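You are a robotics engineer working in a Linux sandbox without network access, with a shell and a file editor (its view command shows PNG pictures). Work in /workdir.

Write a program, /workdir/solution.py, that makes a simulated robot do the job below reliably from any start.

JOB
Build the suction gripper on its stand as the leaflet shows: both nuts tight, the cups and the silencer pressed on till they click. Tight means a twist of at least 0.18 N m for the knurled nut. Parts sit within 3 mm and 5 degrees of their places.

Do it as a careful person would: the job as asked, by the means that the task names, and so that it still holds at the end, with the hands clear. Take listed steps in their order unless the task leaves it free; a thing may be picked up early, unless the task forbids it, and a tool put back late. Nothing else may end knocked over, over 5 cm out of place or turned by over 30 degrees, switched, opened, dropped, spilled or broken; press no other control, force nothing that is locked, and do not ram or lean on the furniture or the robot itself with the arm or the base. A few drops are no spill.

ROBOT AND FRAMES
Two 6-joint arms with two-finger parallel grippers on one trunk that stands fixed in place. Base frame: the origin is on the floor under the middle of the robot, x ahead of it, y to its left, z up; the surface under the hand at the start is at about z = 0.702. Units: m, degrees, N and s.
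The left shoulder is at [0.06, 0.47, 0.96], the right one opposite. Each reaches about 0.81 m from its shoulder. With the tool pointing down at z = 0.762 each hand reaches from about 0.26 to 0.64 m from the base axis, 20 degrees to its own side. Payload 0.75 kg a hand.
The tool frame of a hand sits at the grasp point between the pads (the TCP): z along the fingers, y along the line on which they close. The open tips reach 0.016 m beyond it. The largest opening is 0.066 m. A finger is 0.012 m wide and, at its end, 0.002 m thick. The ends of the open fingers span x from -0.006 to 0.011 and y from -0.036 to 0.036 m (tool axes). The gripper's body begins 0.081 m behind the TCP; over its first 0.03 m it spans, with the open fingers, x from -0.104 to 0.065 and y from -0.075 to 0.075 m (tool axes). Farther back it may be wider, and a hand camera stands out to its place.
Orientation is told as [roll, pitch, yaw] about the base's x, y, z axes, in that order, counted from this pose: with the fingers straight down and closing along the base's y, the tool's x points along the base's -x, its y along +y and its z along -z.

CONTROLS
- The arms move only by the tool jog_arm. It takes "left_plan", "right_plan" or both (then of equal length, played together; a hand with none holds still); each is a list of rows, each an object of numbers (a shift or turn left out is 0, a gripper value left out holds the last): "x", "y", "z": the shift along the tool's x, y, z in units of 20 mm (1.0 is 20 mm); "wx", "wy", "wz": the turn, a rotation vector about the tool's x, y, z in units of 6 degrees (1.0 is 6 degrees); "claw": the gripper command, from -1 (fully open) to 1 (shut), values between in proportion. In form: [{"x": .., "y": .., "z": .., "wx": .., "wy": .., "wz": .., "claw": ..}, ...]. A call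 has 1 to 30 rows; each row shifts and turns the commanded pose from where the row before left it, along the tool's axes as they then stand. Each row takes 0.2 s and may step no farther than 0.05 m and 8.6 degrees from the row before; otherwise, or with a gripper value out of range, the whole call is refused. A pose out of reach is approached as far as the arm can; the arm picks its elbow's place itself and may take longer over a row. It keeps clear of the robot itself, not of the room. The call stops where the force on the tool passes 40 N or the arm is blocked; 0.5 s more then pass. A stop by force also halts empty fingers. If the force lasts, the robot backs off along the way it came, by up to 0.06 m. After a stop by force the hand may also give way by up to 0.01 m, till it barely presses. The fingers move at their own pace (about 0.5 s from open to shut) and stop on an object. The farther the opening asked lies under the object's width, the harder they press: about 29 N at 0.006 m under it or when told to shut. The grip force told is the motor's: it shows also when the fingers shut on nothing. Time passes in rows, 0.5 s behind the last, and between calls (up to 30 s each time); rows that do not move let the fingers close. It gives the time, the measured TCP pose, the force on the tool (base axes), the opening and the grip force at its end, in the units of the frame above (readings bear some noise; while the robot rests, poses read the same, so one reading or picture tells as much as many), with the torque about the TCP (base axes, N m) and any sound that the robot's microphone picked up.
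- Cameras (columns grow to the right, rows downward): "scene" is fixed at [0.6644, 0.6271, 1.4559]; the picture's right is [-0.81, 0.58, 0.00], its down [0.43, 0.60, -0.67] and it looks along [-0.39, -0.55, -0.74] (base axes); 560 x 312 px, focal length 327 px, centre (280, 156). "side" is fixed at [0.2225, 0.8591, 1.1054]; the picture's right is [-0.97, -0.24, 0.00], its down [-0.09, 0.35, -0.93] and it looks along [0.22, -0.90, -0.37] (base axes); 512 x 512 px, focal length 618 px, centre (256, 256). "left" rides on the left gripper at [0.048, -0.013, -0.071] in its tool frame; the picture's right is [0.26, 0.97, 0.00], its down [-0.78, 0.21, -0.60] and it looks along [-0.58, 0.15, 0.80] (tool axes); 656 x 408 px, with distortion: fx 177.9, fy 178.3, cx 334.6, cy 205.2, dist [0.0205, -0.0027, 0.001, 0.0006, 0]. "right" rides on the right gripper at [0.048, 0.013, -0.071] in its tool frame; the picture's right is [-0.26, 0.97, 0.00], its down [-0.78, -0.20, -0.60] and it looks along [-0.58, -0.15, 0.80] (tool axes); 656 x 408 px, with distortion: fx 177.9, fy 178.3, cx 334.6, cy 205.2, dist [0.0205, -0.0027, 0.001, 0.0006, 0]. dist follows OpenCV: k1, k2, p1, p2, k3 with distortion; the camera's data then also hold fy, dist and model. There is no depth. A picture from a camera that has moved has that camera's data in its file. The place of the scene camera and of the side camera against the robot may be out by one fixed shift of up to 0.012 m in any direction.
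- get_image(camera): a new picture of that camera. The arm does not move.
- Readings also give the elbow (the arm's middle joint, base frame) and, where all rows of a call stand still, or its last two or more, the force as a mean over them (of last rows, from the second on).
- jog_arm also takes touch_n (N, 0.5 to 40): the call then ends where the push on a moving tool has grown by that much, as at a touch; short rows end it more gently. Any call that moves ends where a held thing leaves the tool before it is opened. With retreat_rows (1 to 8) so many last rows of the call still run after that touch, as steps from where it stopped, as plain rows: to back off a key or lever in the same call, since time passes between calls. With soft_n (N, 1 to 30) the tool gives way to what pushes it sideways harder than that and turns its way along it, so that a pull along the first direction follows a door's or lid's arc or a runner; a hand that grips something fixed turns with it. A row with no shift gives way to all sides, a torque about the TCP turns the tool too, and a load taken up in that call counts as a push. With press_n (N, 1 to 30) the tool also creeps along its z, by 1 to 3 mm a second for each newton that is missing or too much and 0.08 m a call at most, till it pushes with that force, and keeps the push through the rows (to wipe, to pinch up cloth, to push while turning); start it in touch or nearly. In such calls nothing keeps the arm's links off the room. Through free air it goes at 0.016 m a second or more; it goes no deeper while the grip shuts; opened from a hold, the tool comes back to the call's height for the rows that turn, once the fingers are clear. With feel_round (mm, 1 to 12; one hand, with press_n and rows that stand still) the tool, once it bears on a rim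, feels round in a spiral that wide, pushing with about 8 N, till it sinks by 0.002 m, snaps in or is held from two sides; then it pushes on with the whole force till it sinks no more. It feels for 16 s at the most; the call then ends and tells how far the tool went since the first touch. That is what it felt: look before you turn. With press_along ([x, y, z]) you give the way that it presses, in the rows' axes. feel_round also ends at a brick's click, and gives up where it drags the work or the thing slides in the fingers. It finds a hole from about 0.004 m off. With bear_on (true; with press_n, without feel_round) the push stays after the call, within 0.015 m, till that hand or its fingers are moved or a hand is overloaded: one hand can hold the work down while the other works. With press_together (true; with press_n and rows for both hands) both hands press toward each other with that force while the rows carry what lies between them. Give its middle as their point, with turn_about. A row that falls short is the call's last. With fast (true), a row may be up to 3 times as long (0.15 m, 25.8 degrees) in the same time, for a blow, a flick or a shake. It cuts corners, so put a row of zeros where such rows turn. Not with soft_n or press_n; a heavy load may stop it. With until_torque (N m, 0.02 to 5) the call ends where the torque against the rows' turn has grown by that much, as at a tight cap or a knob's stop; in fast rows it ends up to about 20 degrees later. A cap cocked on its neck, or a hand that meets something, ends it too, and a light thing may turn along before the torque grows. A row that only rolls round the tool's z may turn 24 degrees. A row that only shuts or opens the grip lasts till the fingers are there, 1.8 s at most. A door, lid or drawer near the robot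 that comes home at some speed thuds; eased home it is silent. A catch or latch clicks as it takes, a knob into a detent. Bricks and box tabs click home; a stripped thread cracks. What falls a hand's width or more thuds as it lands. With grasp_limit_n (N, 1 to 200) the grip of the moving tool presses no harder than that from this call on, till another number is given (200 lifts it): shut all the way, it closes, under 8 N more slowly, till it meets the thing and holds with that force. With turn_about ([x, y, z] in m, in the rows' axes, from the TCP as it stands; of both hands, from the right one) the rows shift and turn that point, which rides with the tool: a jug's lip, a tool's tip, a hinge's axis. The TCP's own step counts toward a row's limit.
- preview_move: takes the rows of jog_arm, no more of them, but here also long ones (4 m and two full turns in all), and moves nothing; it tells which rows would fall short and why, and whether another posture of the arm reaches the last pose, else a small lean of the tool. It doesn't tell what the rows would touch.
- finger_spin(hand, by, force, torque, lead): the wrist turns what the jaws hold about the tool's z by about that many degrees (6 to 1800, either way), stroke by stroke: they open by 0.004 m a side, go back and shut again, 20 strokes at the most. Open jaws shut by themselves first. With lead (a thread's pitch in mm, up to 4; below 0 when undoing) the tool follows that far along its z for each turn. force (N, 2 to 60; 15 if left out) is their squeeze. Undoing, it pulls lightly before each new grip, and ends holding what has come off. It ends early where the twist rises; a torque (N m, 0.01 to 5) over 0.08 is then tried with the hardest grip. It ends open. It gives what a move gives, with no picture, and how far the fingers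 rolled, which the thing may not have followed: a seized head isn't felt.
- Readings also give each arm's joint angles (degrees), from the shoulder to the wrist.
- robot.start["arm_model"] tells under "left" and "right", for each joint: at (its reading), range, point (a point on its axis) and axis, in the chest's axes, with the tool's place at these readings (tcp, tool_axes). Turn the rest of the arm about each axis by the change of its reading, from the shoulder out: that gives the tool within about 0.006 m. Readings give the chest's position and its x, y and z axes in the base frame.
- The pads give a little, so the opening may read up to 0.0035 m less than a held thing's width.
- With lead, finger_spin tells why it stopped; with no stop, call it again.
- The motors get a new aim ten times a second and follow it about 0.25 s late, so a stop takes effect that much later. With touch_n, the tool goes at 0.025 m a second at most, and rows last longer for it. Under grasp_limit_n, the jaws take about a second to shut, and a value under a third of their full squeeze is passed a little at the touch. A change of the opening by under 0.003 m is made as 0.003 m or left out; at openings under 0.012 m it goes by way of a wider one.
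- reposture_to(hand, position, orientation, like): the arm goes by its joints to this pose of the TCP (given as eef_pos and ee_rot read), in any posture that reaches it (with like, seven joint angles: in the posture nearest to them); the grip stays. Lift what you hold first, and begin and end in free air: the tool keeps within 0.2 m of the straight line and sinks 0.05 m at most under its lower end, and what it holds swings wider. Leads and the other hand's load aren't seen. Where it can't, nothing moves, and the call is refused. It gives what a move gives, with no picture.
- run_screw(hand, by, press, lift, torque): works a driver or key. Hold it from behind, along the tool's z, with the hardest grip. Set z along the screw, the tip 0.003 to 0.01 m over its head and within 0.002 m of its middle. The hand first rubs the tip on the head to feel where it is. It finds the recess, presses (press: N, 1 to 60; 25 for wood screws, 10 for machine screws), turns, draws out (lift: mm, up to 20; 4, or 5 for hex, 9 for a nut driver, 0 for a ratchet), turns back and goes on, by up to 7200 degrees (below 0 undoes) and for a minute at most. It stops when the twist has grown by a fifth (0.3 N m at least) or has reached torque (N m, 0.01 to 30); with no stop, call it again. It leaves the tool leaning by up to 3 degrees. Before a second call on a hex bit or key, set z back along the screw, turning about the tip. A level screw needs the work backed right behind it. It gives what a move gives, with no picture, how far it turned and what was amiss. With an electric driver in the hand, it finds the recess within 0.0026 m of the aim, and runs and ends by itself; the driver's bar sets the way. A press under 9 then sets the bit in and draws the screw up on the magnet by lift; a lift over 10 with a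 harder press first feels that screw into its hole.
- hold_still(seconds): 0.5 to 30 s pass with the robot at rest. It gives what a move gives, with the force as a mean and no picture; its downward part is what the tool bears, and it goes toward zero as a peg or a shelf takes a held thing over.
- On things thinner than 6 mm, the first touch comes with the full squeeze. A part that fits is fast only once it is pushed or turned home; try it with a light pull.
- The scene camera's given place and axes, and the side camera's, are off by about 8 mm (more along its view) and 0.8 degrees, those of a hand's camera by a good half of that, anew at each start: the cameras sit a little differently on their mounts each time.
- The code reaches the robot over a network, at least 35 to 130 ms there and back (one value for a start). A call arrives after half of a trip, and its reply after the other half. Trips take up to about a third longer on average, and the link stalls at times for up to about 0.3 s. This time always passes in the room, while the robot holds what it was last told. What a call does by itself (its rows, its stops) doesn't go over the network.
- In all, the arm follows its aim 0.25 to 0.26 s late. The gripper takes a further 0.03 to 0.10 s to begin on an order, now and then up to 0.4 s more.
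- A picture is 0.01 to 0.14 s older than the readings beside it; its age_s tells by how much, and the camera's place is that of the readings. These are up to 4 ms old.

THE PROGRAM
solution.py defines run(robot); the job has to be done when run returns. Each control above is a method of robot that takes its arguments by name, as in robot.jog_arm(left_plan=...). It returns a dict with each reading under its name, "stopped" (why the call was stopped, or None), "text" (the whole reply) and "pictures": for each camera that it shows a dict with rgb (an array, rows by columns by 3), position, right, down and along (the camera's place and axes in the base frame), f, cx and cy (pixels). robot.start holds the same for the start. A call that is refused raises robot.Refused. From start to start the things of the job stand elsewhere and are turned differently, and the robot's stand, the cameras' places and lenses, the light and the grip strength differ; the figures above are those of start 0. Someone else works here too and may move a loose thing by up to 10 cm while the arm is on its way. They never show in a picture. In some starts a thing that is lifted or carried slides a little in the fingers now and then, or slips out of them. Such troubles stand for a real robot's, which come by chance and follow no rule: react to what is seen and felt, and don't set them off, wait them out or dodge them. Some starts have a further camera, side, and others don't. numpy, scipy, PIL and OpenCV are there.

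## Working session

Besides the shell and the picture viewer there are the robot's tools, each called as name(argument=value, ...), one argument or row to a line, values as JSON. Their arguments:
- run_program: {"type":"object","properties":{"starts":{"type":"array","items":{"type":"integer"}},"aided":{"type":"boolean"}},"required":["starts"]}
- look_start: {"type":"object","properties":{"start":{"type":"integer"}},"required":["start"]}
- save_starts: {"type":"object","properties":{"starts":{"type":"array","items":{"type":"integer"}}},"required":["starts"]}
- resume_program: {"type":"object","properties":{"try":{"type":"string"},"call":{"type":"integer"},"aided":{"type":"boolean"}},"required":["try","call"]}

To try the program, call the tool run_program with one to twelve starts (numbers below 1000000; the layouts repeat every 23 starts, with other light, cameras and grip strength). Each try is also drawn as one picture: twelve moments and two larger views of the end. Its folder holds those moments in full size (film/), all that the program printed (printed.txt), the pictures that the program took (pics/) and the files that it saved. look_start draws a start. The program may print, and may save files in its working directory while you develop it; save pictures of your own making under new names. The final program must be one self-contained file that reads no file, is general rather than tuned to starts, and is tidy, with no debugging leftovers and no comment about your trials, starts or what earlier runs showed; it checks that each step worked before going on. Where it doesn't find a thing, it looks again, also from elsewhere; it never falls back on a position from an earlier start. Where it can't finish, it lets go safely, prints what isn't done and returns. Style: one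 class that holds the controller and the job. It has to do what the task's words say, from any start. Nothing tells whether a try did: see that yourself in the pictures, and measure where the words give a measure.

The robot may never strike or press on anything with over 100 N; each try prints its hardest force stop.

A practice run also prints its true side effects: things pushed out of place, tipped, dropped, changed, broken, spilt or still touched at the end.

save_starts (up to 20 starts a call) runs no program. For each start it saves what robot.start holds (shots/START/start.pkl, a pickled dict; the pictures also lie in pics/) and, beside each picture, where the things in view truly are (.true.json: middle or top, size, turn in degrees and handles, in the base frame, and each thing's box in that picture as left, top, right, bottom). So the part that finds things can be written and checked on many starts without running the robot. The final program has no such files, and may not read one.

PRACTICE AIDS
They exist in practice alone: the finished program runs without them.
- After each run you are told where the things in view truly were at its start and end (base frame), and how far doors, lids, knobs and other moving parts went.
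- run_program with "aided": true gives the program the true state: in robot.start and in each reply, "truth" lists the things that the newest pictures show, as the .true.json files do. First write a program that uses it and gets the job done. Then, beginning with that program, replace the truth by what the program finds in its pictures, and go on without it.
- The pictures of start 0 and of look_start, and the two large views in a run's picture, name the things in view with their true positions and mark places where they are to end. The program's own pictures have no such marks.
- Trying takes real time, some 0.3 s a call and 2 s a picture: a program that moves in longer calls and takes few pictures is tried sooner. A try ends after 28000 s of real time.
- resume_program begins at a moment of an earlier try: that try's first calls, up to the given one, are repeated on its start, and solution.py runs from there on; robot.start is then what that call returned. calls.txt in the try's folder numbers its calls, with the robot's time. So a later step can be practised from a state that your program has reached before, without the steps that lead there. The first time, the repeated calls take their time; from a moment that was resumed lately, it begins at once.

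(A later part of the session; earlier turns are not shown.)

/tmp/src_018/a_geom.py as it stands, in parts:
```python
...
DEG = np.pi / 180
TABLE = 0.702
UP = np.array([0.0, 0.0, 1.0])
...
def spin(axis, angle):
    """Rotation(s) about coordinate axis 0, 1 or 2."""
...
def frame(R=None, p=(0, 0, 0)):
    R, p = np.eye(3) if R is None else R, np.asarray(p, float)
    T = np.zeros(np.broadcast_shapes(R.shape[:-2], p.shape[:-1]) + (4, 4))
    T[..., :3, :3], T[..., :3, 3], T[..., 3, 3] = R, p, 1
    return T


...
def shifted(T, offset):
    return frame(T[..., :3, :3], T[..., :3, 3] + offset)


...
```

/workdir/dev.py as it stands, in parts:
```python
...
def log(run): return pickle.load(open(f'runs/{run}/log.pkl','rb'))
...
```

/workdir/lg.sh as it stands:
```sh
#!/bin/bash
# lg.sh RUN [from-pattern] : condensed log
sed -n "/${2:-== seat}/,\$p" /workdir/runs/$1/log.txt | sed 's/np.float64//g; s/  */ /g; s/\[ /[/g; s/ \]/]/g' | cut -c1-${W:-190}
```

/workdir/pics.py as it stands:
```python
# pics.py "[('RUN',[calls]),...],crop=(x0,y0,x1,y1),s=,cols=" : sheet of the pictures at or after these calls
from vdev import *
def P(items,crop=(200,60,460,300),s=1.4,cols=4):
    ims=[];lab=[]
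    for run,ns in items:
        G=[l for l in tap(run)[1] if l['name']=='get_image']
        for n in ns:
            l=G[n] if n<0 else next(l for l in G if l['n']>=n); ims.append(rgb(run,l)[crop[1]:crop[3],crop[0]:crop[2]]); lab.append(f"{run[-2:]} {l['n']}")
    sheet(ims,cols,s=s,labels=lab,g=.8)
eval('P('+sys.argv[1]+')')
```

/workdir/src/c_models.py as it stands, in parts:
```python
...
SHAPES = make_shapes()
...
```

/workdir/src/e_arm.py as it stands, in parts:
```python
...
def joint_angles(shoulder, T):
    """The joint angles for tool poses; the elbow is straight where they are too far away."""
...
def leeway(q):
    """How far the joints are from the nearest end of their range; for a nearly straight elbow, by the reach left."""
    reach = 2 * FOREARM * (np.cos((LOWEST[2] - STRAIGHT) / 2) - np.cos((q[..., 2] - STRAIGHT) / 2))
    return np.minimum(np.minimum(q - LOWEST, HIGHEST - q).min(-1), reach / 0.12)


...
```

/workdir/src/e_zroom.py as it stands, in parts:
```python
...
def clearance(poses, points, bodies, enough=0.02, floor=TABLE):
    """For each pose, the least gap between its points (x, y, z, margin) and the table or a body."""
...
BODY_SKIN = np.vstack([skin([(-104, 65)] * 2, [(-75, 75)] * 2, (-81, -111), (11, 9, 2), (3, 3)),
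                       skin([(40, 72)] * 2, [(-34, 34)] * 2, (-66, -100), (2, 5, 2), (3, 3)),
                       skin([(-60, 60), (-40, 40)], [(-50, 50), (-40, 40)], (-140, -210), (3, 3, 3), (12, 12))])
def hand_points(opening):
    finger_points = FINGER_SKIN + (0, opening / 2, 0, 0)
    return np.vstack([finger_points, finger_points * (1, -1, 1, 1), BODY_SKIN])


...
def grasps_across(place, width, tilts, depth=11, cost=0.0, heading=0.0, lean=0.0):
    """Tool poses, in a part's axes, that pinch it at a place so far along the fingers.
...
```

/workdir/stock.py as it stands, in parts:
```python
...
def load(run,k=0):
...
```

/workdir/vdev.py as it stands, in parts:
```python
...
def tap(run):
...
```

View /workdir/v/a.png

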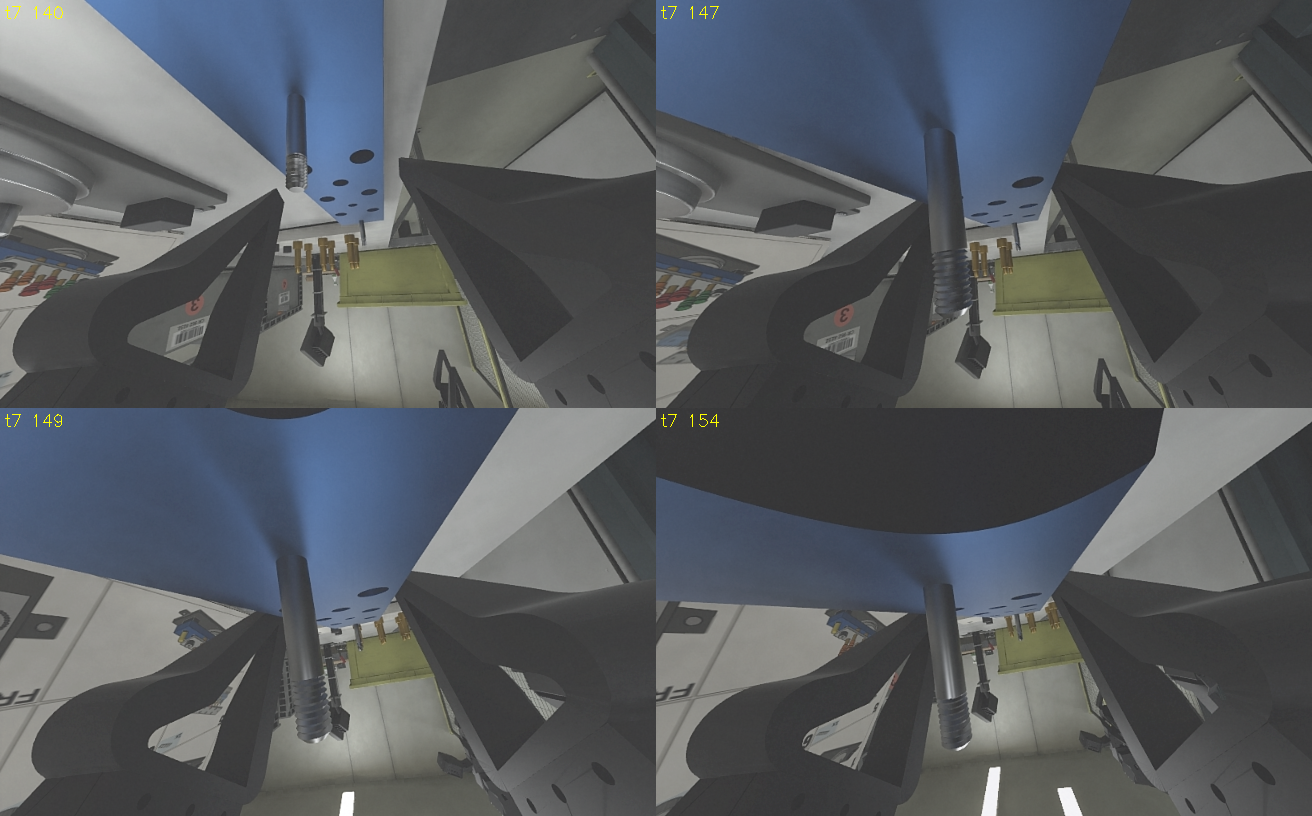

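```bash
cd /workdir; for s in 0 2 4 5 6 8 9 11 13 22; do echo "--- $s $(grep '^  stand \[' runs/021_start$s/log.txt | cut -c1-32)"; W=120 ./lg.sh 021_start$s '== seat 0' | sed '/== seat 1/,$d' | sed -n '/route manifold/,$p' | awk '/route manifold \[/{print} /shut manifold/{print $(NF-1),$NF; f=1} /put man|CHECK/{f=0} f&&/^ manifold/{printf "%s ", $(NF-2)} /hover|RUB|SETBACK/{print ""; print}' | grep -v '^$'; done
```

```text
--- 0   stand [455.9   73.9  702.12] l
 route manifold [421.6 275.47 729.91] 2.6 left skew 0 toll 0.0 beta 10 h 13 seat
55.8 29.0
-0.4 0. -0. 
 hover [1.64 1.49 23.52 0.22 -0.09 0.] w 55.8
 RUB manifold 0 [-0.77 0.08 -3.1 -0.66 -0.1 0.01] [-2.3, 3.0, -3.2]
0. 1.1 -0.3 
--- 2   stand [502.53 -23.89 702.03] l
 route manifold [450.34 182.51 730.25] 7.7 left skew 0 toll 0.0 beta 0 h 13 (array([334.08, 60. , 701.5]), array([0., 0.
55.9 32.9
-0. -0.1 -0.  route manifold [333.68 38.98 730.53] 3.0 right skew 0 toll 0.0 beta -25 h 13 seat
55.9 33.0
0.4 0. -0. 
 hover [1.63 -1.84 22.88 0.09 0.18 -0.26] w 55.9
 RUB manifold 0 [0.6 2.79 3.77 2.45 -0.19 -0.19] [3.9, 2.8, -5.9]
0. 0. 
 hover [-1.99 2.91 25.43 0.25 -0.09 0.44] w 55.9
 RUB manifold 1 [0.33 4.07 0.41 0.38 -0.14 -0.13] [-3.8, -2.5, -1.3]
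0.1 0. 
 hover [0.05 0.22 23.81 0.04 0.23 -0.03] w 55.9
 RUB manifold 2 [-1.53 1.47 2.88 1.59 0.31 -0.23] [-3.2, -1.6, -5.0]
0. -0. 
 hover [-0.95 1.12 25.97 0.04 0.01 0.15] w 55.9
 RUB manifold 3 [0.65 -1.2 -3.9 -0.14 -0.07 -0.34] [-3.7, -3.8, -4.1]
0.1 -0.7 -0.2 
--- 4   stand [453.07  67.27 702.07] l
 route manifold [422.44 260.77 729.13] 2.6 left skew 0 toll 0.0 beta 10 h 13 seat
55.9 22.5
0. 0. 0.2 
 hover [-0.42 0.41 24.52 0.12 0.35 -0.01] w 55.9
 RUB manifold 0 [-1.61 0.04 0.54 -1.2 0.02 0.09] [-0.4, 0.4, -5.1]
1.4 -0. 
 hover [-0.56 1.72 23.84 0.55 -0.22 -0.03] w 55.9
 RUB manifold 1 [-1.4 -1.2 2.38 -1.34 -0.9 0.13] [-2.1, 2.1, -6.1]
0.1 0. 
 hover [-1.9 -0.32 25.06 -0.73 -0.89 0.13] w 55.9
 RUB manifold 2 [0.53 0.94 -5.16 -0.47 -1.68 0.12] [-4.6, 4.5, -0.9]
0.1 0.6 -0.1 
--- 5   stand [558.8  -31.68 701.86] l
 route manifold [539.8 432.73 729.36] 12.2 left skew 0 toll 0.0 beta 5 h 13 (array([389.71, 80. , 701.5]), array([0., 0.
56.0 31.9
0. -0.1 0.  route manifold [394.43 63.01 728.59] 7.5 right skew 0 toll 3.5 beta -35 h 15 seat
56.6 32.3
-6.3 
 SETBACK a part slipped out of the fingers ['stopped in row 6 (right hand): the held thing left the tool; the commanded 
-0.3 0.1 -0.  route manifold [447.34 28.43 729.06] 8.5 right skew 0 toll 3.5 beta -35 h 15 seat
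-0.2 -0.1 0. -0. 57.0 32.5
-0.8 0. -0. 
 hover [-1.35 -0.26 21.64 -0.13 0.05 0.07] w 56.0
 RUB manifold 0 [3.06 2.52 6.77 1.1 -1.38 -0.14] [-5.3, -2.6, -5.4]
-0. 0. 
 hover [-1.33 -0.55 23.4 0.01 0.28 0.26] w 56.0
 RUB manifold 1 [3.26 3.08 5.31 1.43 -1.56 -0.36] [-3.5, -1.8, -3.4]
-0. -0. 
 hover [-0.54 -1.53 22.26 -0.17 0.11 -0.07] w 56.0
 RUB manifold 2 [0.18 3.86 1.38 1.1 0.17 -0.03] [-3.6, -2.5, -3.8]
0. -0. 
 hover [0.18 -1.03 23.6 -0.08 0.07 -0.13] w 56.0
 RUB manifold 3 [2.19 2.58 1.72 1.33 -1.01 -0.45] [-3.0, -2.1, -3.1]
-0. 0. 
 hover [1.17 -0.72 25.75 -0.02 -0.09 0.04] w 56.0
 RUB manifold 4 [0.56 3.48 4.03 1.39 -0.57 -0.33] [-7.2, -5.1, -2.7]
-0. -0. 
 hover [0.01 -0.65 23.09 -0.26 0.19 -0.07] w 56.0
 RUB manifold 5 [-0.5 5.68 6.54 1.86 -0.22 -0.09] [-0.1, -1.0, -5.2]
-0. 
 SETBACK a part did not go in []
0.6 0. 
 hover [-0.23 -0.69 21.48 0.19 0.44 -0.19] w 56.0
 RUB manifold 0 [1.99 3.83 12.02 1.5 -1.47 0.08] [-0.3, -0.7, -7.8]
-0. 0. 
 hover [1.09 -0.36 24.72 -0.1 -0.2 0.07] w 56.0
 RUB manifold 1 [-0.69 -0.07 -3.51 0.56 -0.07 -0.37] [-6.3, -2.4, -2.8]
0. -1.1 -0.1 
--- 6   stand [554.73  18.04 701.93] l
 route manifold [503.84 187.88 729.24] 14.2 left skew 0 toll 3.5 beta 45 h 15 seat
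56.6 32.9
0.1 1.1 0. 
 hover [-0.56 2.22 22.28 1.27 -0.06 0.1] w 56.6
 RUB manifold 0 [-0.44 -1.01 -5.87 -0.37 -0.06 -0.36] [0.4, -0.3, -4.5]
1.6 -0.9 -0.2 
--- 8   stand [505.46  22.18 702.  ] l
 route manifold [405.49 148.41 729.46] 4.3 left skew 0 toll 0.0 beta 35 h 13 seat
55.7 33.0
-0. 0.1 0. 
 hover [-0.92 1.11 22.32 0.5 0. -0.08] w 55.7
 RUB manifold 0 [0.73 -0.73 -3.89 -0.85 0.52 0.01] [-0.7, 0.7, -3.7]
0.2 0.7 0.2 
--- 9   stand [406.22  66.77 702.19] l
 route manifold [286.4 155.08 729.68] 2.2 left skew 0 toll 0.0 beta 10 h 13 seat
55.9 28.2
-0.4 0.2 0.1 0. 
 hover [-0.53 3.33 23.82 0.52 0.61 0.26] w 55.9
 RUB manifold 0 [-0.79 -1.24 -4.55 -0.37 0.77 -0.16] [0.0, 1.1, -5.3]
0.4 0.4 -0.1 
--- 11   stand [454.5  -83.71 701.93] l
 route manifold [413.76 132.2 729.5] 7.0 left skew 0 toll 0.0 beta 0 h 13 (array([309.76, 79.32, 701.5]), array([0., 0.,
55.8 33.4
0. -0.1 0.  route manifold [306.45 60.9 729.53] 2.5 right skew 0 toll 0.0 beta -20 h 13 seat
55.8 32.6
0.7 -0. -0. 
 hover [-1.18 1.49 24.37 -0.13 0.26 0.08] w 55.8
 RUB manifold 0 [-0.64 0.07 -5.44 -0.19 -0.45 0.17] [-2.0, -2.4, -1.8]
0. 0.1 0.1 
--- 13   stand [454.25 -30.25 701.96] l
 route manifold [311.31 50.71 728.89] 2.4 right skew 0 toll 0.0 beta -20 h 13 seat
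55.9 23.1
-4.4 -2.1 -16. 
 SETBACK a part has moved in the fingers []
0. 2.7 2.6 0. 0. 0. 0. 4.9 0. -5. 0. -1.8 
 SETBACK the part in the hand is not seen as it should be []
4.1 4.4 -0.1 2.3 0. -30.1 0. -12.7 4.7 -28.8 0.1 -5.5 
 SETBACK the part in the hand is not seen as it should be []
-0.1  route manifold [308.34 80.93 729.35] 4.1 right skew 0 toll 0.0 beta -35 h 13 seat
55.9 23.0
-6.5 0. 4.9 5.4 5.4 0. 0. 0. -5. -12.3 10.8 3.2 10.9 
 SETBACK the part in the hand is not seen as it should be []
0. 7.4 0. 5.4 0. -4.3 0. -10.8 0. -1.7 0. -16.7 
 SETBACK the part in the hand is not seen as it should be []
-0.7  route manifold [309.17 82.06 729.46] 4.3 right skew 0 toll 0.0 beta -25 h 13 seat
55.9 22.9
-3.7 1.7 -16.1 
 SETBACK a part has moved in the fingers []
0. 0. 0. 0. 0. -2. 0. 10.8 0. 22.6 -5.8 0.5 
 SETBACK the part in the hand is not seen as it should be []
11.4 11.5 13.4 13.8 0. 0. 0. -28.9 0. -28.8 0. 8.9 
 SETBACK the part in the hand is not seen as it should be []
-0.6  route manifold [331.19 82.2 729.15] 4.1 right skew 0 toll 0.0 beta -30 h 13 seat
55.9 23.2
-6.3 -0.2 -8.3 -7.5 -17.6 
 SETBACK a part has moved in the fingers []
0. 0. 0. 0. 0. -7.8 0. 12.7 0. -8.4 0. -9.3 
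 SETBACK the part in the hand is not seen as it should be []
0. 0. 0. 0. 0. 3. 0. 12.1 0.1 4.2 -8.8 11. 
 SETBACK the part in the hand is not seen as it should be []
0.8  route manifold [344.25 124.45 731.56] 4.9 left skew 0 toll 0.0 beta 40 h 13 seat
 SETBACK a part is not where it was []
 route manifold [345.75 148.29 729.56] 5.4 left skew 0 toll 0.0 beta 30 h 13 seat
55.9 23.1
-0.2 0.2 0. 
 hover [-2.42 0.94 21.82 0.53 0.04 -0.24] w 55.9
 RUB manifold 0 [1.52 -1.09 0.86 -0.31 -0.57 -0.04] [-5.3, 7.6, 0.1]
0.8 0.1 
 hover [-1.08 2.35 25.97 0.18 0.14 -0.21] w 55.9
 RUB manifold 1 [-0.56 -4.65 3.75 -2.32 -1.42 -0.01] [-4.7, 2.7, -4.0]
0.4 0.1 
 hover [-1.29 0.16 25.92 0.06 0.18 0.] w 55.9
 RUB manifold 2 [-0.06 0.12 -9.34 0.28 -0.63 -0.11] [-3.3, 3.8, -3.4]
-0.1 0.3 -0.1 
--- 22   stand [ 554.54 -123.44  701.94
 route manifold [481.64 35.38 729.49] 10.4 right skew 0 toll 0.0 beta 35 h 13 (array([383.85, -80. , 701.5]), array([0.,
55.9 32.9
1.7 -0. -0.  route manifold [386.46 -59.47 729.59] 3.6 right skew 0 toll 0.0 beta -10 h 13 seat
55.9 32.9
0.3 0. 0. 
 hover [-1.7 1.24 24.4 0.23 0.53 0.28] w 55.9
 RUB manifold 0 [3.29 1.78 0.95 -0.09 -0.53 0.19] [-4.0, -4.7, 5.9]
0. -0. 
 hover [-1.82 -0.59 22.61 -0.04 0.35 0.13] w 55.9
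 RUB manifold 1 [-1.94 1.78 1.64 0.99 -0.39 -0.08] [-6.0, -3.1, -4.7]
0. -0. 
 hover [-0.01 -0.23 23.97 0.08 0. 0.12] w 55.9
 RUB manifold 2 [3.99 1.46 1.23 0.79 -0.18 -0.23] [-3.4, -2.8, 2.2]
0.1 0. 
 hover [-1.08 0.32 23.19 -0.32 0.11 0.48] w 55.9
 RUB manifold 3 [1.33 1.96 1.5 0.3 -1.28 -0.1] [-3.3, -2.2, -5.0]
0.2 0. 
 hover [-1.66 1.11 24.11 0.55 -0.64 -0.01] w 55.9
 RUB manifold 4 [0.14 1.97 -5. 0.65 -1. -0.17] [-0.5, -1.0, -4.1]
0.1 -0.1 -0.1 
```

```bash
cd /workdir; W=130 ./lg.sh 021_start13 '== seat 0' | sed '/== seat 1/,$d' | sed -n '/route manifold/,$p' | grep -v 'BAD\|stand\|keeper' | head -60
```

```text
 route manifold [311.31 50.71 728.89] 2.4 right skew 0 toll 0.0 beta -20 h 13 seat
 #110 right [305.88 35.81 763.09]
 manifold 0.91/212 q1.07 [-0.6 -0.8 -1. -0.2 0.1 -0.1]
 manifold 0.90/210 q1.05 [0.1 -0.1 -0.2 -0.1 -0. -0.1]
 #112 right [310.2 39.99 747.6]
 manifold 0.89/206 q1.02 [0. -0.2 0.2 -0.1 -0. -0.]
 manifold 0.89/206 q1.02 [0. -0.1 0.1 -0.1 -0. 0.]
 shut manifold miss [0.27 0.23 -0. 0.12 0.01 0.02] w 55.9 23.1
 #122 right [304.73 39.27 746.94]
 manifold 0.90/205 q0.99 [0.2 1.4 -0.4 -4.4 1.7 -0.]
 route manifold held 1.1 right skew 0 toll 0.0 beta 23 h 13 seat
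 #124 right [417.3 -32.43 776.01]
 manifold 0.90/117 q0.85 [-0.3 5.7 -1.7 -16. -0.2 2.5]
 SETBACK a part has moved in the fingers []
 route manifold held 2.3 right skew 0 toll 0.0 beta 33 h 14 seat
 #127 right [476.25 -63.76 810.14]
 #128 right [476.29 -63.76 810.07]
 SETBACK the part in the hand is not seen as it should be []
 route manifold held 1.6 right skew 0 toll 0.0 beta 33 h 14 seat
 #131 right [464.36 -58.79 797.03]
 #132 right [464.34 -58.89 796.69]
 SETBACK the part in the hand is not seen as it should be []
 route manifold held 7.9 right skew 0 toll 0.0 beta 33 h 14 (array([301.25, 99.32, 701.5]), array([0., 0., 1.]))
 #136 right [309.96 73.29 730.04]
 manifold 0.87/113 q0.83 [-0.6 1.4 -2.9 -0.1 -1. -2.]
 put manifold [1.11 0.88 0.87 0.31 -0.16 -0.51]
 #140 right [316.62 49.15 765.]
 manifold 0.93/211 q1.02 [1. 0.4 -0.2 -0.3 0. -0.]
 manifold 0.93/211 q1.02 [0. -0. 0. -0. -0. -0.]
 route manifold [308.34 80.93 729.35] 4.1 right skew 0 toll 0.0 beta -35 h 13 seat
 #143 right [312.1 58.33 766.13]
 manifold 0.94/218 q1.05 [0.2 -0.4 -0.6 -0.1 -0.1 0.1]
 manifold 0.94/218 q1.05 [0.1 -0. 0. -0. -0. 0.]
 #146 right [313.77 66.03 746.74]
 manifold 0.91/204 q0.97 [-0. -0.2 -0.2 -0. 0. 0.]
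 manifold 0.90/203 q0.96 [0.1 -0.1 0. 0. 0. -0.]
 shut manifold miss [-0.9 -1.35 -0.98 0.3 -0.16 -0.09] w 55.9 23.0
 #156 right [302.8 66.78 748.73]
 manifold 0.85/99 q0.69 [-0.9 2.1 -0.5 -6.5 -1.5 0.2]
 route manifold held 2.6 right skew 0 toll 0.0 beta 34 h 12 seat
 #158 right [418.19 -35.42 777.4]
 #159 right [418.19 -35.52 777.4]
 SETBACK the part in the hand is not seen as it should be []
 route manifold held 2.3 right skew 0 toll 0.0 beta 34 h 12 seat
 #162 right [476.56 -65.36 803.88]
 #163 right [476.67 -65.26 803.89]
 SETBACK the part in the hand is not seen as it should be []
 route manifold held 8.3 right skew 0 toll 0.0 beta 34 h 12 (array([301.29, 99.32, 701.5]), array([0., 0., 1.]))
 #167 right [313.18 75.88 728.68]
 manifold 0.87/104 q0.78 [-0.6 2.1 -3.1 -0.7 -0.2 -0.1]
 put manifold [1.77 2.14 0.73 -0.07 -0.65 -0.01]
 #171 right [318.6 52.63 764.53]
 manifold 0.93/212 q1.02 [1.1 -0. -0.1 -0.1 0.6 -0.1]
 manifold 0.93/212 q1.02 [0. -0. 0. -0. 0. -0.]
 route manifold [309.17 82.06 729.46] 4.3 right skew 0 toll 0.0 beta -25 h 13 seat
 #174 right [313.96 67.92 770.24]
 manifold 0.90/207 q1.01 [0.2 -0.4 -1.1 -0.1 -0.2 0.2]
 manifold 0.90/208 q1.02 [0. 0.1 -0. -0. -0.1 0.1]
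 #176 right [313.83 69.36 748.52]
 manifold 0.91/211 q0.97 [0.2 0. -0.1 0.1 -0.1 -0.1]
```

```bash
cd /workdir; cat /tmp/n.py; cat vdev.py | head -30; cat > /tmp/piv.py <<'E'
import sys,re,glob; sys.path.insert(0,'/workdir'); sys.path.insert(0,'/tmp')
import numpy as np, pickle
def recs(run):
    f=open(f'/workdir/runs/{run}/tap.pkl','rb'); pickle.load(f); out={}
    while True:
        try: r=pickle.load(f); out[r['n']]=r
        except Exception: return out
kind=sys.argv[1]
for run in sorted(glob.glob('/workdir/runs/021_*')+glob.glob('/workdir/runs/017_start3')):
    run=run.split('/')[-1]; R=recs(run); held=False; out=[]
    for line in open(f'/workdir/runs/{run}/log.txt'):
        line=re.sub(' +',' ',line.strip())
        if line.startswith('route') and kind in line.split()[1] and 'held' not in line: rt=re.search(r'(left|right).*toll (\S+) beta (\S+) h (\S+)',line).groups()
        if line.startswith('shut '+kind): held=True; out.append([run[4:],*rt,line.split()[-1],None,[]])
        if held and line.startswith('route') and 'held' in line and out[-1][-2] is None: out[-1][-2]='held%s'%re.search(r'beta (\S+)',line).group(1)
        if line.startswith(('put','landed','SETBACK')): held=False
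        m=re.match(r'#(\d+) (\w+)',line)
        if m: n,arm=int(m.group(1)),m.group(2)
        if held and line.startswith(kind+' ') and 'BAD' not in line:
            v=np.array(line.split('[')[1].split(']')[0].split(),float); p=R[n]['r']['pictures'][arm]
            C=np.array([p['right'],p['down'],p['along']]); s=1 if arm=='left' else -1
            y=np.array([0.97,0.21*s,0.15*s])@C
            out[-1][-1].append(round(float(v[3:]@y),1))
    for o in out: print(*o)
E
python3 /tmp/piv.py manifold; echo; python3 /tmp/piv.py keeper
```

```text
import pickle,sys,numpy as np
def recs(run):
    f=open(f'/workdir/runs/{run}/tap.pkl','rb'); pickle.load(f)
    while 1:
        try: yield pickle.load(f)
        except EOFError: return
if __name__=='__main__':
    last=None
    for r in recs('020_start3'):
        if 575<r['n']<1160:
            t=[t for t in r['r'].get('truth') or [] if 'nut' in t['name']]
            if r['name']=='jog_arm' and 'until_torque' in r['kw'] or r['name']=='get_image':
                print(r['n'],r['name'][:3],len(r['kw'].get('left_plan',[])),[(x['centre'][2],x.get('turn')) for x in t],r['r'].get('left_moment',[0,0,0])[2],(r['r'].get('stopped') or '')[:20])
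    print(t)
import os,sys,time,pickle,glob,json
os.environ.setdefault('OMP_NUM_THREADS','1'); os.environ.setdefault('OPENBLAS_NUM_THREADS','1')
for f in sorted(glob.glob('/workdir/src/[a-e]_*.py')): exec(compile(open(f).read(),f,'exec'))
from dev import sheet,log,gam,truth,loadpic
np.set_printoptions(suppress=True,linewidth=220,precision=2)
def rpose(r,h):
    a=np.array(r[h+'_ee_rot'])*DEG; return frame(spin(2,a[2])@spin(1,a[1])@spin(0,a[0])@np.diag([-1.,1,-1]),r[h+'_eef_pos'])
def draw(view,bodies,others=[],s=3,crop=True,edges=None,pad=12):
    e=edges or visible_edges(view,bodies,others)
    im=np.clip(view.rgb*view.gain*190,0,255).astype(np.uint8)
    lo,hi=np.zeros(2,int),np.array(im.shape[1::-1])
    if crop and len(e.pixels): lo=np.maximum(e.pixels.min(0)-pad,0).astype(int); hi=np.minimum(e.pixels.max(0)+pad,hi).astype(int)
    if s>20: s=s/max(hi-lo)
    im=cv2.resize(im[lo[1]:hi[1],lo[0]:hi[0]],None,fx=s,fy=s,interpolation=cv2.INTER_CUBIC)
    for i,u in enumerate(e.pixels):
        ok=e.found[i] if hasattr(e,'found') else True
        cv2.circle(im,tuple(np.rint(((u-lo+.5)*s-.5)*8).astype(int)),8,(0,255,0) if ok else (255,0,255),-1,cv2.LINE_AA,3)
    return im
def blinds(mount,w):
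    return [(FINGERS[s],inverse(mount)@frame(None,(0,s*w/2,0))) for s in(1,-1)]
def mounts(L):
    out={}
    for h in('left','right'):
        its=[l for l in L if l['kind']=='pic' and l['tag']=='claw' and l['h']==h and l['r'][h+'_grip_width']>0.02]
        M0=inverse(rpose(its[0]['r'],h))@camera_pose(its[0]['pic']); M=M0; cov=spread(4,.4)
        for l in its:
            v=make_view(l['pic'],M); w=l['r'][h+'_grip_width']
            r=fit(v,[(FINGERS[s],frame(None,(0,s*w/2,0))) for s in(1,-1)],[],M[:3,3],cov)
            if r.share>.8: M=inverse(r.motion)@M; cov=r.cov*1.5
        out[h]=M
Traceback (most recent call last):
  File "/tmp/piv.py", line 13, in <module>
    if line.startswith('route') and kind in line.split()[1] and 'held' not in line: rt=re.search(r'(left|right).*toll (\S+) beta (\S+) h (\S+)',line).groups()
                                                                                       ^^^^^^^^^^^^^^^^^^^^^^^^^^^^^^^^^^^^^^^^^^^^^^^^^^^^^^^^^^^^^^^^^^^^^
AttributeError: 'NoneType' object has no attribute 'groups'
Traceback (most recent call last):
  File "/tmp/piv.py", line 13, in <module>
    if line.startswith('route') and kind in line.split()[1] and 'held' not in line: rt=re.search(r'(left|right).*toll (\S+) beta (\S+) h (\S+)',line).groups()
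                                                                                       ^^^^^^^^^^^^^^^^^^^^^^^^^^^^^^^^^^^^^^^^^^^^^^^^^^^^^^^^^^^^^^^^^^^^^
AttributeError: 'NoneType' object has no attribute 'groups'
```

```bash
cd /workdir; sed -i "s/+glob.glob('\/workdir\/runs\/017_start3')//" /tmp/piv.py; python3 /tmp/piv.py manifold | cut -c1-150; echo; python3 /tmp/piv.py keeper | cut -c1-150
```

```text
start0 left 0.0 10 13 29.0 held9 [-0.8, 0.0, 0.0]
start1 right 3.5 -40 15 32.6 None []
start11 left 0.0 0 13 33.4 held0 [0.4, 0.1, -0.0]
start11 right 0.0 -20 13 32.6 held18 [-0.7, -0.0, 0.0]
start13 right 0.0 -20 13 23.1 held23 [4.7, 16.2]
start13 right 0.0 -35 13 23.0 held34 [6.7]
start13 right 0.0 -25 13 22.9 held26 [3.8, 16.2]
start13 right 0.0 -30 13 23.2 held30 [6.3, 17.7]
start13 left 0.0 30 13 23.1 held27 [0.2, 0.2, -0.0]
start2 left 0.0 0 13 32.9 held1 [0.8, 0.1, 0.0]
start2 right 0.0 -25 13 33.0 held23 [-0.4, 0.0, 0.0]
start22 right 0.0 35 13 32.9 held-28 [3.2, 0.0, 0.0]
start22 right 0.0 -10 13 32.9 held10 [0.3, -0.0, -0.0]
start4 left 0.0 10 13 22.5 held9 [-0.6, -0.0, 0.2]
start5 left 0.0 5 13 31.9 held4 [-0.3, -0.1, 0.0]
start5 right 3.5 -35 15 32.3 held33 [6.0]
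start5 right 3.5 -35 15 32.5 held30 [0.4, -0.0, 0.0]
start6 left 3.5 45 15 32.9 held35 [-0.3, 1.1, -0.0]
start7 left 0.0 5 13 26.0 held-5 [0.6, 0.1, -0.0]
start7 right 3.5 -35 15 26.5 held33 [6.3, 3.6, 4.9]
start8 left 0.0 35 13 33.0 held30 [0.0, 0.1, 0.0]
start9 left 0.0 10 13 28.2 held10 [0.4, 0.1, 0.0]

start0 right 0.0 45 4 28.7 held35 [-0.1, 0.1, -0.0]
start11 right 0.0 5 5 32.9 held5 [0.0, 0.1, -0.1]
start13 right 0.0 10 5 22.5 held10 [-0.2, -0.0, 0.0]
start2 right 0.0 20 5 33.4 held19 [-0.0, -0.0, 0.0]
start22 right 0.0 15 5 32.9 held14 [-0.3, 0.0, 0.0]
start4 right 0.0 40 4 22.5 held33 [0.2, 0.1, -0.1]
start5 right 3.5 35 6 32.0 held30 [-0.1]
start6 right 0.0 10 5 33.0 held10 [0.4, -0.1, 0.0]
start6 left 0.0 45 5 33.1 held35 [-0.7, 0.0, 0.0]
start8 right 0.0 40 4 32.9 held33 [0.0, -0.9]
start9 right 0.0 25 5 28.4 held23 [0.4, 0.0, 0.0]
```

```bash
cd /workdir; cat > /tmp/a.py <<'E'
import sys; sys.path.insert(0,'/tmp')
from n import recs
run,a,b,name,h=sys.argv[1],int(sys.argv[2]),int(sys.argv[3]),sys.argv[4],sys.argv[5]
for r in recs(run):
    if a<=r['n']<=b:
        x=r['r']; t=[t for t in x.get('truth') or [] if name in t['name']]
        print(r['n'],r['name'][:3],len(r['kw'].get(h+'_plan',[])),x.get('time_s'),x.get(h+'_eef_pos'),x.get(h+'_ee_rot'),x.get(h+'_grip_width'),x.get(h+'_wrist_force'),x.get(h+'_moment'),[(k['centre'],k.get('tilt'),k.get('yaw')) for k in t][:2],(x.get('stopped') or '')[:40])
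E
python3 /tmp/a.py 021_start13 113 128 manifold right; grep -n 'shut manifold' -A2 runs/021_start13/log.txt | tail -3;  python3 pics.py "[('021_start13',[122,124])],crop=(0,0,656,408),s=1,cols=2"
```

```text
113 jog 1 271.3 [0.3116, 0.0416, 0.7464] [1.4, -20.1, 69.4] 0.0659 [-1.6, -2.1, 1.7] [-0.05, 0.03, -0.03] [([0.322, 0.089, 0.729], 0, 72.0)] 
114 jog 4 272.7 [0.3138, 0.0458, 0.7235] [1.4, -20.1, 69.3] 0.0659 [-1.1, -4.4, 1.7] [-0.06, 0.03, 0.0] [([0.322, 0.089, 0.729], 0, 72.0)] 
115 jog 1 273.6 [0.3149, 0.0484, 0.7236] [1.4, -20.3, 69.3] 0.0659 [-2.4, -4.7, 1.7] [0.01, 0.0, -0.04] [([0.322, 0.089, 0.729], 0, 72.0)] 
116 jog 1 274.4 [0.3147, 0.0479, 0.7235] [1.4, -20.0, 69.4] 0.0659 [-1.0, -1.8, -0.2] [0.04, 0.01, 0.01] [([0.322, 0.089, 0.729], 0, 72.0)] 
117 jog 1 275.2 [0.3136, 0.0484, 0.7237] [1.7, -20.1, 69.4] 0.0659 [3.0, 3.4, -1.4] [-0.01, 0.05, -0.04] [([0.322, 0.089, 0.729], 0, 72.0)] 
118 jog 1 276.2 [0.3133, 0.0486, 0.7238] [1.9, -20.1, 69.2] 0.0559 [1.2, 3.3, -0.1] [-0.09, -0.13, 0.02] [([0.323, 0.089, 0.729], 0, 72.0)] 
119 jog 2 277.3 [0.3132, 0.0486, 0.7238] [2.0, -20.1, 69.2] 0.0559 [2.2, 3.9, 0.2] [-0.12, -0.08, 0.0] [([0.322, 0.089, 0.729], 0, 72.0)] 
120 jog 5 278.9 [0.3096, 0.0428, 0.7338] [2.2, -18.6, 69.1] 0.0559 [3.7, 6.0, -8.6] [-0.08, 0.02, 0.0] [([0.319, 0.084, 0.736], 3, 72.0)] 
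121 jog 3 280.2 [0.3058, 0.0379, 0.7462] [2.7, -17.2, 69.0] 0.056 [3.1, 6.2, -8.5] [-0.03, -0.01, 0.0] [([0.316, 0.079, 0.746], 8, 72.0)] 
122 get 0 None None None None None None [([0.316, 0.079, 0.746], 8, 72.0)] 
123 jog 10 283.0 [0.4183, -0.0325, 0.7765] [3.5, -24.6, 90.9] 0.0562 [-8.0, 3.3, -8.6] [-0.03, 0.23, 0.53] [([0.411, 0.013, 0.766], 17, 97.0)] 
124 get 0 None None None None None None [([0.411, 0.012, 0.766], 17, 97.0)] 
125 jog 5 284.8 [0.4399, -0.0434, 0.8339] [2.5, -26.1, 89.2] 0.056 [0.2, 1.2, -8.1] [0.08, -0.09, 0.03] [([0.436, 0.001, 0.81], 33, 93.0)] 
126 jog 5 286.5 [0.4791, -0.0655, 0.8116] [-1.9, -43.2, 85.0] 0.0559 [-0.2, 2.1, -2.1] [0.12, 0.16, 0.07] [([0.478, -0.014, 0.796], 22, 85.0)] 
127 get 0 None None None None None None [([0.479, -0.015, 0.796], 22, 85.0)] 
128 get 0 None None None None None None [([0.479, -0.015, 0.796], 22, 85.0)] 
433:  shut manifold miss [-0.3   1.04  1.3  -0.19 -0.23  0.01] w 55.9 23.1
434-     #262 left [344.49 150.1  760.9 ]
435-      manifold 0.91/199 q0.95 [-0.2  0.1  0.1 -0.2  0.  -0.1]
```

View /workdir/v/a.png

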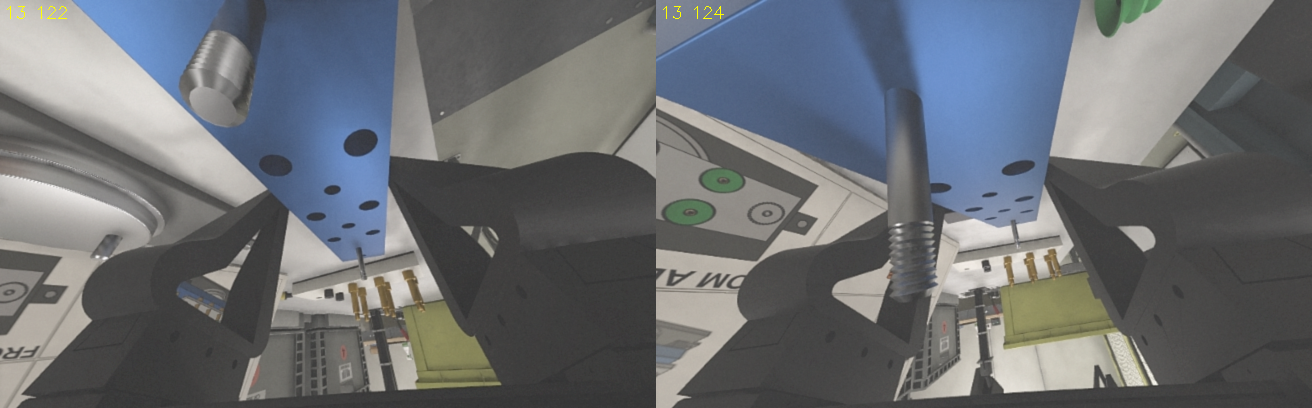

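```bash
cd /workdir; cat src/e_arm.py; cat plan.py | head -60; python3 - <<'E'
import pickle,glob,json
for s in range(23):
    st=pickle.load(open(f'/workdir/shots/{s}/start.pkl','rb'))
    print(s, st['chest position'], st['arm_model']['right']['point'][1], st['arm_model']['left']['point'][1]) if s<4 else 0
print(st['arm_model']['right']['range'])
print(pickle.load(open('/workdir/stands.pkl','rb')))
E
```

```text
# ---------------------------------------------------------------- the arm

UPPER_ARM, FOREARM, HAND = np.array([0.05955, 0.0, 0.3]), 0.3, 0.1997
STRAIGHT = np.arctan2(UPPER_ARM[0], UPPER_ARM[2])
FLANGE = spin(1, np.pi / 2)
DOWNWARD = np.diag([-1.0, 1.0, -1.0])
LOWEST, HIGHEST = np.radians([[-150, -60, 20, -120, 12, -171], [150, 69, 160, 120, 122, 171]])
DEAD_BAND = np.radians([0.3, 0.7, 0.38, 0, 0, 0])
STIFFNESS = np.array([90.0, 265.0, 227.0, 30.0, 65.0, 10.0])
PLAY = np.diag(np.radians([0.05, 0.08, 0.1, 0.12, 0.12, 0.12]) ** 2)
WIDEST = 0.066


def linkage(shoulder, q):
    """For joint angles: the tool's pose, the joints' axes and a point on each."""
    turret = spin(2, q[..., 0])
    upper = turret @ spin(1, q[..., 1])
    fore = upper @ spin(1, q[..., 2] - np.pi / 2)
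    rolled = fore @ spin(0, q[..., 3])
    bent = rolled @ spin(1, q[..., 4])
    elbow = shoulder + upper @ UPPER_ARM
    wrist = elbow + fore[..., 0] * FOREARM
    T = frame(bent @ spin(0, q[..., 5]) @ FLANGE, wrist + bent[..., 0] * HAND)
    axes = [turret[..., 2], turret[..., 1], upper[..., 1], fore[..., 0], rolled[..., 1], bent[..., 0]]
    return Record(T=T, axes=axes, points=[shoulder, shoulder, elbow, wrist, wrist, wrist])


def jacobian(shoulder, q, centre):
    """The shift of a point on the tool, and the tool's turn, for each joint."""
    links = linkage(shoulder, q)
    return np.r_[np.cross(links.axes, centre - np.array(links.points)).T, np.array(links.axes).T]


def joint_angles(shoulder, T):
    """The joint angles for tool poses; the elbow is straight where they are too far away."""
    wrist = T[..., :3, 3] - T[..., :3, 2] * HAND - shoulder
    turn, out, up = np.arctan2(wrist[..., 1], wrist[..., 0]), norm(wrist[..., :2]), wrist[..., 2]
    length, span = norm(UPPER_ARM), norm(wrist)
    lean = np.arctan2(out, up) - np.arccos(np.clip((length ** 2 + span ** 2 - FOREARM ** 2) / (2 * length * span), -1, 1))
    lift = lean - STRAIGHT
    slope = np.arctan2(length * np.cos(lean) - up, out - length * np.sin(lean))
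    M = np.swapaxes(spin(2, turn) @ spin(1, slope), -1, -2) @ T[..., :3, :3] @ FLANGE.T
    return np.stack([turn, lift, slope - lift + np.pi / 2, np.arctan2(M[..., 1, 0], -M[..., 2, 0]),
                     np.arccos(np.clip(M[..., 0, 0], -1, 1)), np.arctan2(M[..., 0, 1], M[..., 0, 2])], -1)


def leeway(q):
    """How far the joints are from the nearest end of their range; for a nearly straight elbow, by the reach left."""
    reach = 2 * FOREARM * (np.cos((LOWEST[2] - STRAIGHT) / 2) - np.cos((q[..., 2] - STRAIGHT) / 2))
    return np.minimum(np.minimum(q - LOWEST, HIGHEST - q).min(-1), reach / 0.12)


def steps_between(shoulder, first, last, pace, turn=8 * DEG):
    """Joint angles from after a first to a last set, at which the tool moves and turns no more than so far."""
    poses = linkage(shoulder, np.linspace(first, last, 9)).T
    steps = np.array([difference(B, A) for A, B in zip(poses, poses[1:])])
    count = int(8 * max(norm(steps[:, :3]).max() / pace, norm(steps[:, 3:]).max() / turn)) + 1
    return list(np.linspace(first, last, count + 1)[1:])


def pointing(p, heading=0.0, tilt=0.0, roll=0.0):
    """A tool pose: fingers down, tilted toward a heading, and rolled about themselves."""
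    return frame(spin(2, heading) @ spin(1, -np.asarray(tilt)) @ DOWNWARD @ spin(2, roll), p)


def lever(R, offset):
    """Carries a small motion from axes R to the outer axes and to a point at an offset."""
    return np.block([[R, np.cross(R.T, offset).T], [np.zeros((3, 3)), R]])


def row_between(A, B):
    step = inverse(A) @ B
    return dict(zip(('x', 'y', 'z', 'wx', 'wy', 'wz'),
                    np.r_[step[:3, 3] / 0.02, rotvec(step[:3, :3]) / (6 * DEG)].tolist()))
# offline planner test: python3 plan.py 0 1 2 ...   (kinematics only)
from vdev import *
import io,contextlib
STANDS=pickle.load(open('/workdir/stands.pkl','rb'))
STANDS.update({0:(.455,.07),3:(.505,.02),2:(.505,-.03),4:(.455,.07),9:(.405,.07),14:(.505,-.18),7:(.555,-.03),13:(.455,-.03),21:(.405,.02),22:(.555,-.13),18:(.455,-.08),15:(.455,.07),12:(.455,.02),8:(.505,.02)})
def build(n,seed=0):
    st=pickle.load(open(f'/workdir/shots/{n}/start.pkl','rb')); b=GripperBuilder(Record(start=st,Refused=KeyError)); rng=np.random.default_rng(n+100*seed)
    def put(kind,T): t=next(t for t in b.of(kind) if t.lost); t.T,t.lost,t.sure=T,False,True; return t
    put('stand',frame(spin(2,-np.pi/2),(*STANDS[n],TABLE))); put('leaflet',b.stand.T@frame(None,(0.02,0.11,0)))
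    tr=truth(n); stems=[]
    for t in tr:
        k=KIND.get(t['name']); c=np.array(t['centre'])
        if k=='manifold': put(k,tpose(t))
        elif k=='keeper': put(k,tpose(t)); put('feet',shifted(tpose(t),-UP*.014))
        elif k in('stem','spacer'): put(k,frame(None,c-SHAPES[k].centre)); stems.append(c); yaw=t['yaw']
        elif k:
            best=None
            for h in rng.random(30)*2*np.pi:
                R=spin(2,h)@spin(1,t['tilt']*DEG); T=frame(R,c-R@SHAPES[k].centre); g=clearance(T[None],part_points(SHAPES[k],np.eye(4)),b.bodies(),floor=0)[0]
                if best is None or g>best[0]: best=g,T
                if g>0.001: break
            put(k,best[1])
    R=spin(2,(yaw+90)*DEG); put('rack',frame(R,np.r_[np.mean(stems,0)[:2],TABLE]+R@[.025,0,0]))
    for t in b.things:
        while t.lost and t.kind!='board':
            p=np.array([b.stand.T[0,3]+rng.uniform(-.18,.1),rng.uniform(.15,.45) if t.kind=='silencer' else rng.uniform(-.45,-.1),0])
            T=resting(t.shape,spin(2,rng.random()*6.3)@spin(1,DEG*(91 if t.kind=='silencer' else rng.choice([0,0,90]))),p)
            if clearance(T[None],part_points(t.shape,np.eye(4)),b.obstacles(),floor=0)[0]>.006: t.T,t.lost,t.sure=T,False,True
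    b.log=[]
    def take(leg):
        arm,t=leg.arm,leg.thing; t.origin=t.T=t.T@leg.start; arm.held,t.holder,t.grasp,t.unseen=t,arm,leg.grasp,0
        t.T=twist(np.r_[rng.normal()*MM,0,rng.normal()*MM,0,rng.normal()*(0.7 if t.kind in PLATES else 2)*DEG,0],leg.grasp.pinch)@inverse(leg.grasp.T); b.log.append('%s%s%.0f'%(t.kind[:3],leg.arm.name[0].upper(),leg.cost)+'s'*bool(leg.skew)+'e'*bool(leg.grasp.toll==4)+'l'*bool(leg.grasp.toll==3.5))
    def put_down(arm,goal): t=arm.held; arm.held=t.holder=None; t.T=goal@twist(np.r_[rng.normal(size=2)*2*MM*(goal[2,2]>.9),0,0,0,0],np.zeros(3)); t.failures+=.2; b.log.append('v' if goal[2,2]>.9 else '_')
    def mount(arm,seat):
        t=arm.held; tool=b.seat_pose(seat)@inverse(t.T); arm.held=t.holder=None; t.T=b.seat_pose(seat); b.log[-1]+='(%.0f)'%(np.arccos(-tool[2,2])/DEG)
        t.seat,seat.thing,seat.done=seat,t,True
        if seat.kind=='nut': w=max((b.window(a,seat,g) for a in b.arms for g in TURNING_GRASPS),key=lambda w:w.merit); b.log[-1]+='w%d/%d'%(15*len(w.turns)-15,w.grasp.cost*10)
    b.take,b.put_down,b.mount=take,put_down,mount; b.back_off=lambda:b.log.append('!'); b.sounds=lambda:''
    return b
if __name__=='__main__':
    for n in map(int,sys.argv[1:]):
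        b=build(n%23,n//23); t0=time.process_time(); res='ok'
        with contextlib.redirect_stdout(io.StringIO()):
            try:
                for k,seat in enumerate(b.seats): b.fill(seat)
            except RuntimeError as e: res='FAIL %d %s %s'%(k,seat.kind,e)
        print(n,STANDS[n%23],res,'cpu %.0f'%(time.process_time()-t0),' '.join(b.log[:70]),flush=True)
0 [-0.0, 0.0002, 0.96] [0.06, -0.47, 0.0] [0.06, 0.47, 0.0]
1 [0.0, -0.0001, 0.96] [0.06, -0.47, 0.0] [0.06, 0.47, 0.0]
2 [-0.0, -0.0, 0.9599] [0.06, -0.47, 0.0] [0.06, 0.47, 0.0]
3 [-0.0002, -0.0, 0.96] [0.06, -0.47, 0.0] [0.06, 0.47, 0.0]
[[-175.0, 175.0], [-104.0, 70.0], [0.0, 0.0], [2.0, 178.0], [-175.0, 175.0], [-105.0, 126.0], [-175.0, 175.0]]
{0: (0.455, np.float64(0.12)), 1: (0.505, np.float64(0.07)), 2: (0.505, np.float64(-0.03)), 3: (0.555, np.float64(0.02)), 4: (0.455, np.float64(0.07)), 5: (0.555, np.float64(-0.03)), 6: (0.555, np.float64(0.02)), 7: (0.555, np.float64(0.02)), 8: (0.505, np.float64(-0.03)), 9: (0.355, np.float64(0.07)), 10: (0.455, np.float64(-0.08)), 11: (0.455, np.float64(-0.08)), 12: (0.455, np.float64(0.02)), 13: (0.405, np.float64(-0.03)), 14: (0.455, np.float64(-0.23)), 15: (0.405, np.float64(0.07)), 16: (0.505, np.float64(0.02)), 17: (0.555, np.float64(0.12)), 18: (0.455, np.float64(-0.03)), 19: (0.455, np.float64(0.07)), 20: (0.505, np.float64(0.02)), 21: (0.405, np.float64(0.02)), 22: (0.605, np.float64(-0.08))}
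```

```bash
cd /workdir; cat > /tmp/b.py <<'E'
import sys; sys.path.insert(0,'/workdir')
from vdev import *
for S in ((.555,.02),(.555,-.03),(.555,.07),(.555,.12)):
  stand=frame(spin(2,-np.pi/2),(*S,TABLE)); seat=stand@frame(None,(0,0,.03)); leaf=stand@frame(None,(0.0,0.12,0))
  for side,heading in ((1,0),(-1,180)):
    sh=np.array([.06,.47*side,.96]); print('stand',S,'left' if side>0 else 'right')
    for off in (0,6,12,20):
      row=[]
      for lean in (0,2,5):
        best=(-99,)
        for tilt in range(20,62,2):
          for sg in (1,-1):
            g=grasps_across((20-off*side,0,14),56,[tilt],9,0,heading,lean*sg)[0]
            T=seat@g.T; qs=[joint_angles(sh,P) for P in (T,shifted(T,UP*.04))]; room=min(leeway(q) for q in qs)/DEG
            gap=clearance(T[None],hand_points(.062),[(SHAPES['manifold'],seat),(SHAPES['stand'],stand),(SHAPES['leaflet'],leaf)][1:])[0]
            own=clearance(T[None],BODY_SKIN,[(SHAPES['manifold'],seat)])[0]
            if own>0 and gap>0 and room>best[0]: best=(room,tilt,own*1e3,qs[0]/DEG)
        row.append('lean%d: %.1f t%d own%.0f q3 %.0f q5 %.0f'%(lean,best[0],best[1],best[2],best[3][2],best[3][4]) if len(best)>1 else 'none')
      if not row[-1].startswith('lean5: -') : print('   off',off,' | '.join(row))
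E
python3 /tmp/b.py
```

```text
stand (0.555, 0.02) left
   off 6 lean0: -11.3 t20 own11 q3 11 q5 76 | lean2: -10.5 t32 own1 q3 17 q5 65 | lean5: 0.4 t40 own1 q3 42 q5 47
   off 12 lean0: -11.3 t20 own6 q3 11 q5 76 | lean2: -11.3 t20 own6 q3 11 q5 78 | lean5: 1.5 t40 own1 q3 44 q5 47
   off 20 lean0: -3.0 t38 own1 q3 34 q5 57 | lean2: -0.5 t38 own1 q3 39 q5 53 | lean5: 2.8 t40 own1 q3 47 q5 46
stand (0.555, 0.02) right
   off 6 lean0: -6.0 t40 own3 q3 29 q5 58 | lean2: -2.9 t40 own2 q3 35 q5 53 | lean5: 0.4 t40 own1 q3 42 q5 47
   off 12 lean0: -4.2 t40 own3 q3 33 q5 57 | lean2: -1.5 t40 own2 q3 38 q5 52 | lean5: 1.5 t40 own1 q3 44 q5 47
   off 20 lean0: -2.2 t40 own3 q3 37 q5 56 | lean2: 0.1 t40 own2 q3 41 q5 51 | lean5: 2.8 t40 own1 q3 47 q5 46
stand (0.555, -0.03) left
stand (0.555, -0.03) right
   off 0 lean0: 3.1 t40 own0 q3 48 q5 53 | lean2: 4.8 t40 own1 q3 51 q5 49 | lean5: 7.0 t40 own1 q3 56 q5 44
   off 6 lean0: 4.0 t40 own3 q3 50 q5 53 | lean2: 5.6 t40 own2 q3 53 q5 49 | lean5: 7.8 t40 own1 q3 58 q5 44
   off 12 lean0: 4.8 t40 own3 q3 51 q5 52 | lean2: 6.4 t40 own2 q3 55 q5 49 | lean5: 8.4 t40 own1 q3 59 q5 44
   off 20 lean0: 5.8 t40 own3 q3 53 q5 52 | lean2: 7.3 t40 own2 q3 56 q5 49 | lean5: 9.3 t40 own1 q3 61 q5 44
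stand (0.555, 0.07) left
   off 0 lean0: 2.8 t38 own0 q3 46 q5 54 | lean2: 4.8 t40 own0 q3 51 q5 49 | lean5: 7.0 t40 own1 q3 56 q5 44
   off 6 lean0: 2.3 t32 own0 q3 43 q5 57 | lean2: 4.3 t32 own1 q3 47 q5 53 | lean5: 7.8 t40 own1 q3 58 q5 44
   off 12 lean0: -1.9 t22 own3 q3 31 q5 67 | lean2: 0.9 t22 own3 q3 37 q5 62 | lean5: 8.4 t40 own1 q3 59 q5 44
   off 20 lean0: 5.6 t38 own1 q3 52 q5 53 | lean2: 7.2 t38 own1 q3 55 q5 49 | lean5: 9.3 t40 own1 q3 61 q5 44
stand (0.555, 0.07) right
stand (0.555, 0.12) left
   off 0 lean0: 8.9 t38 own0 q3 59 q5 52 | lean2: 10.3 t38 own1 q3 62 q5 48 | lean5: 12.2 t38 own4 q3 66 q5 43
   off 6 lean0: 9.2 t32 own0 q3 57 q5 53 | lean2: 10.6 t32 own1 q3 60 q5 50 | lean5: 12.7 t36 own2 q3 66 q5 44
   off 12 lean0: 7.7 t22 own3 q3 50 q5 59 | lean2: 9.4 t22 own3 q3 54 q5 55 | lean5: 13.2 t36 own1 q3 67 q5 44
   off 20 lean0: 10.8 t36 own3 q3 62 q5 52 | lean2: 12.1 t36 own4 q3 65 q5 48 | lean5: 13.9 t34 own5 q3 68 q5 44
stand (0.555, 0.12) right
```

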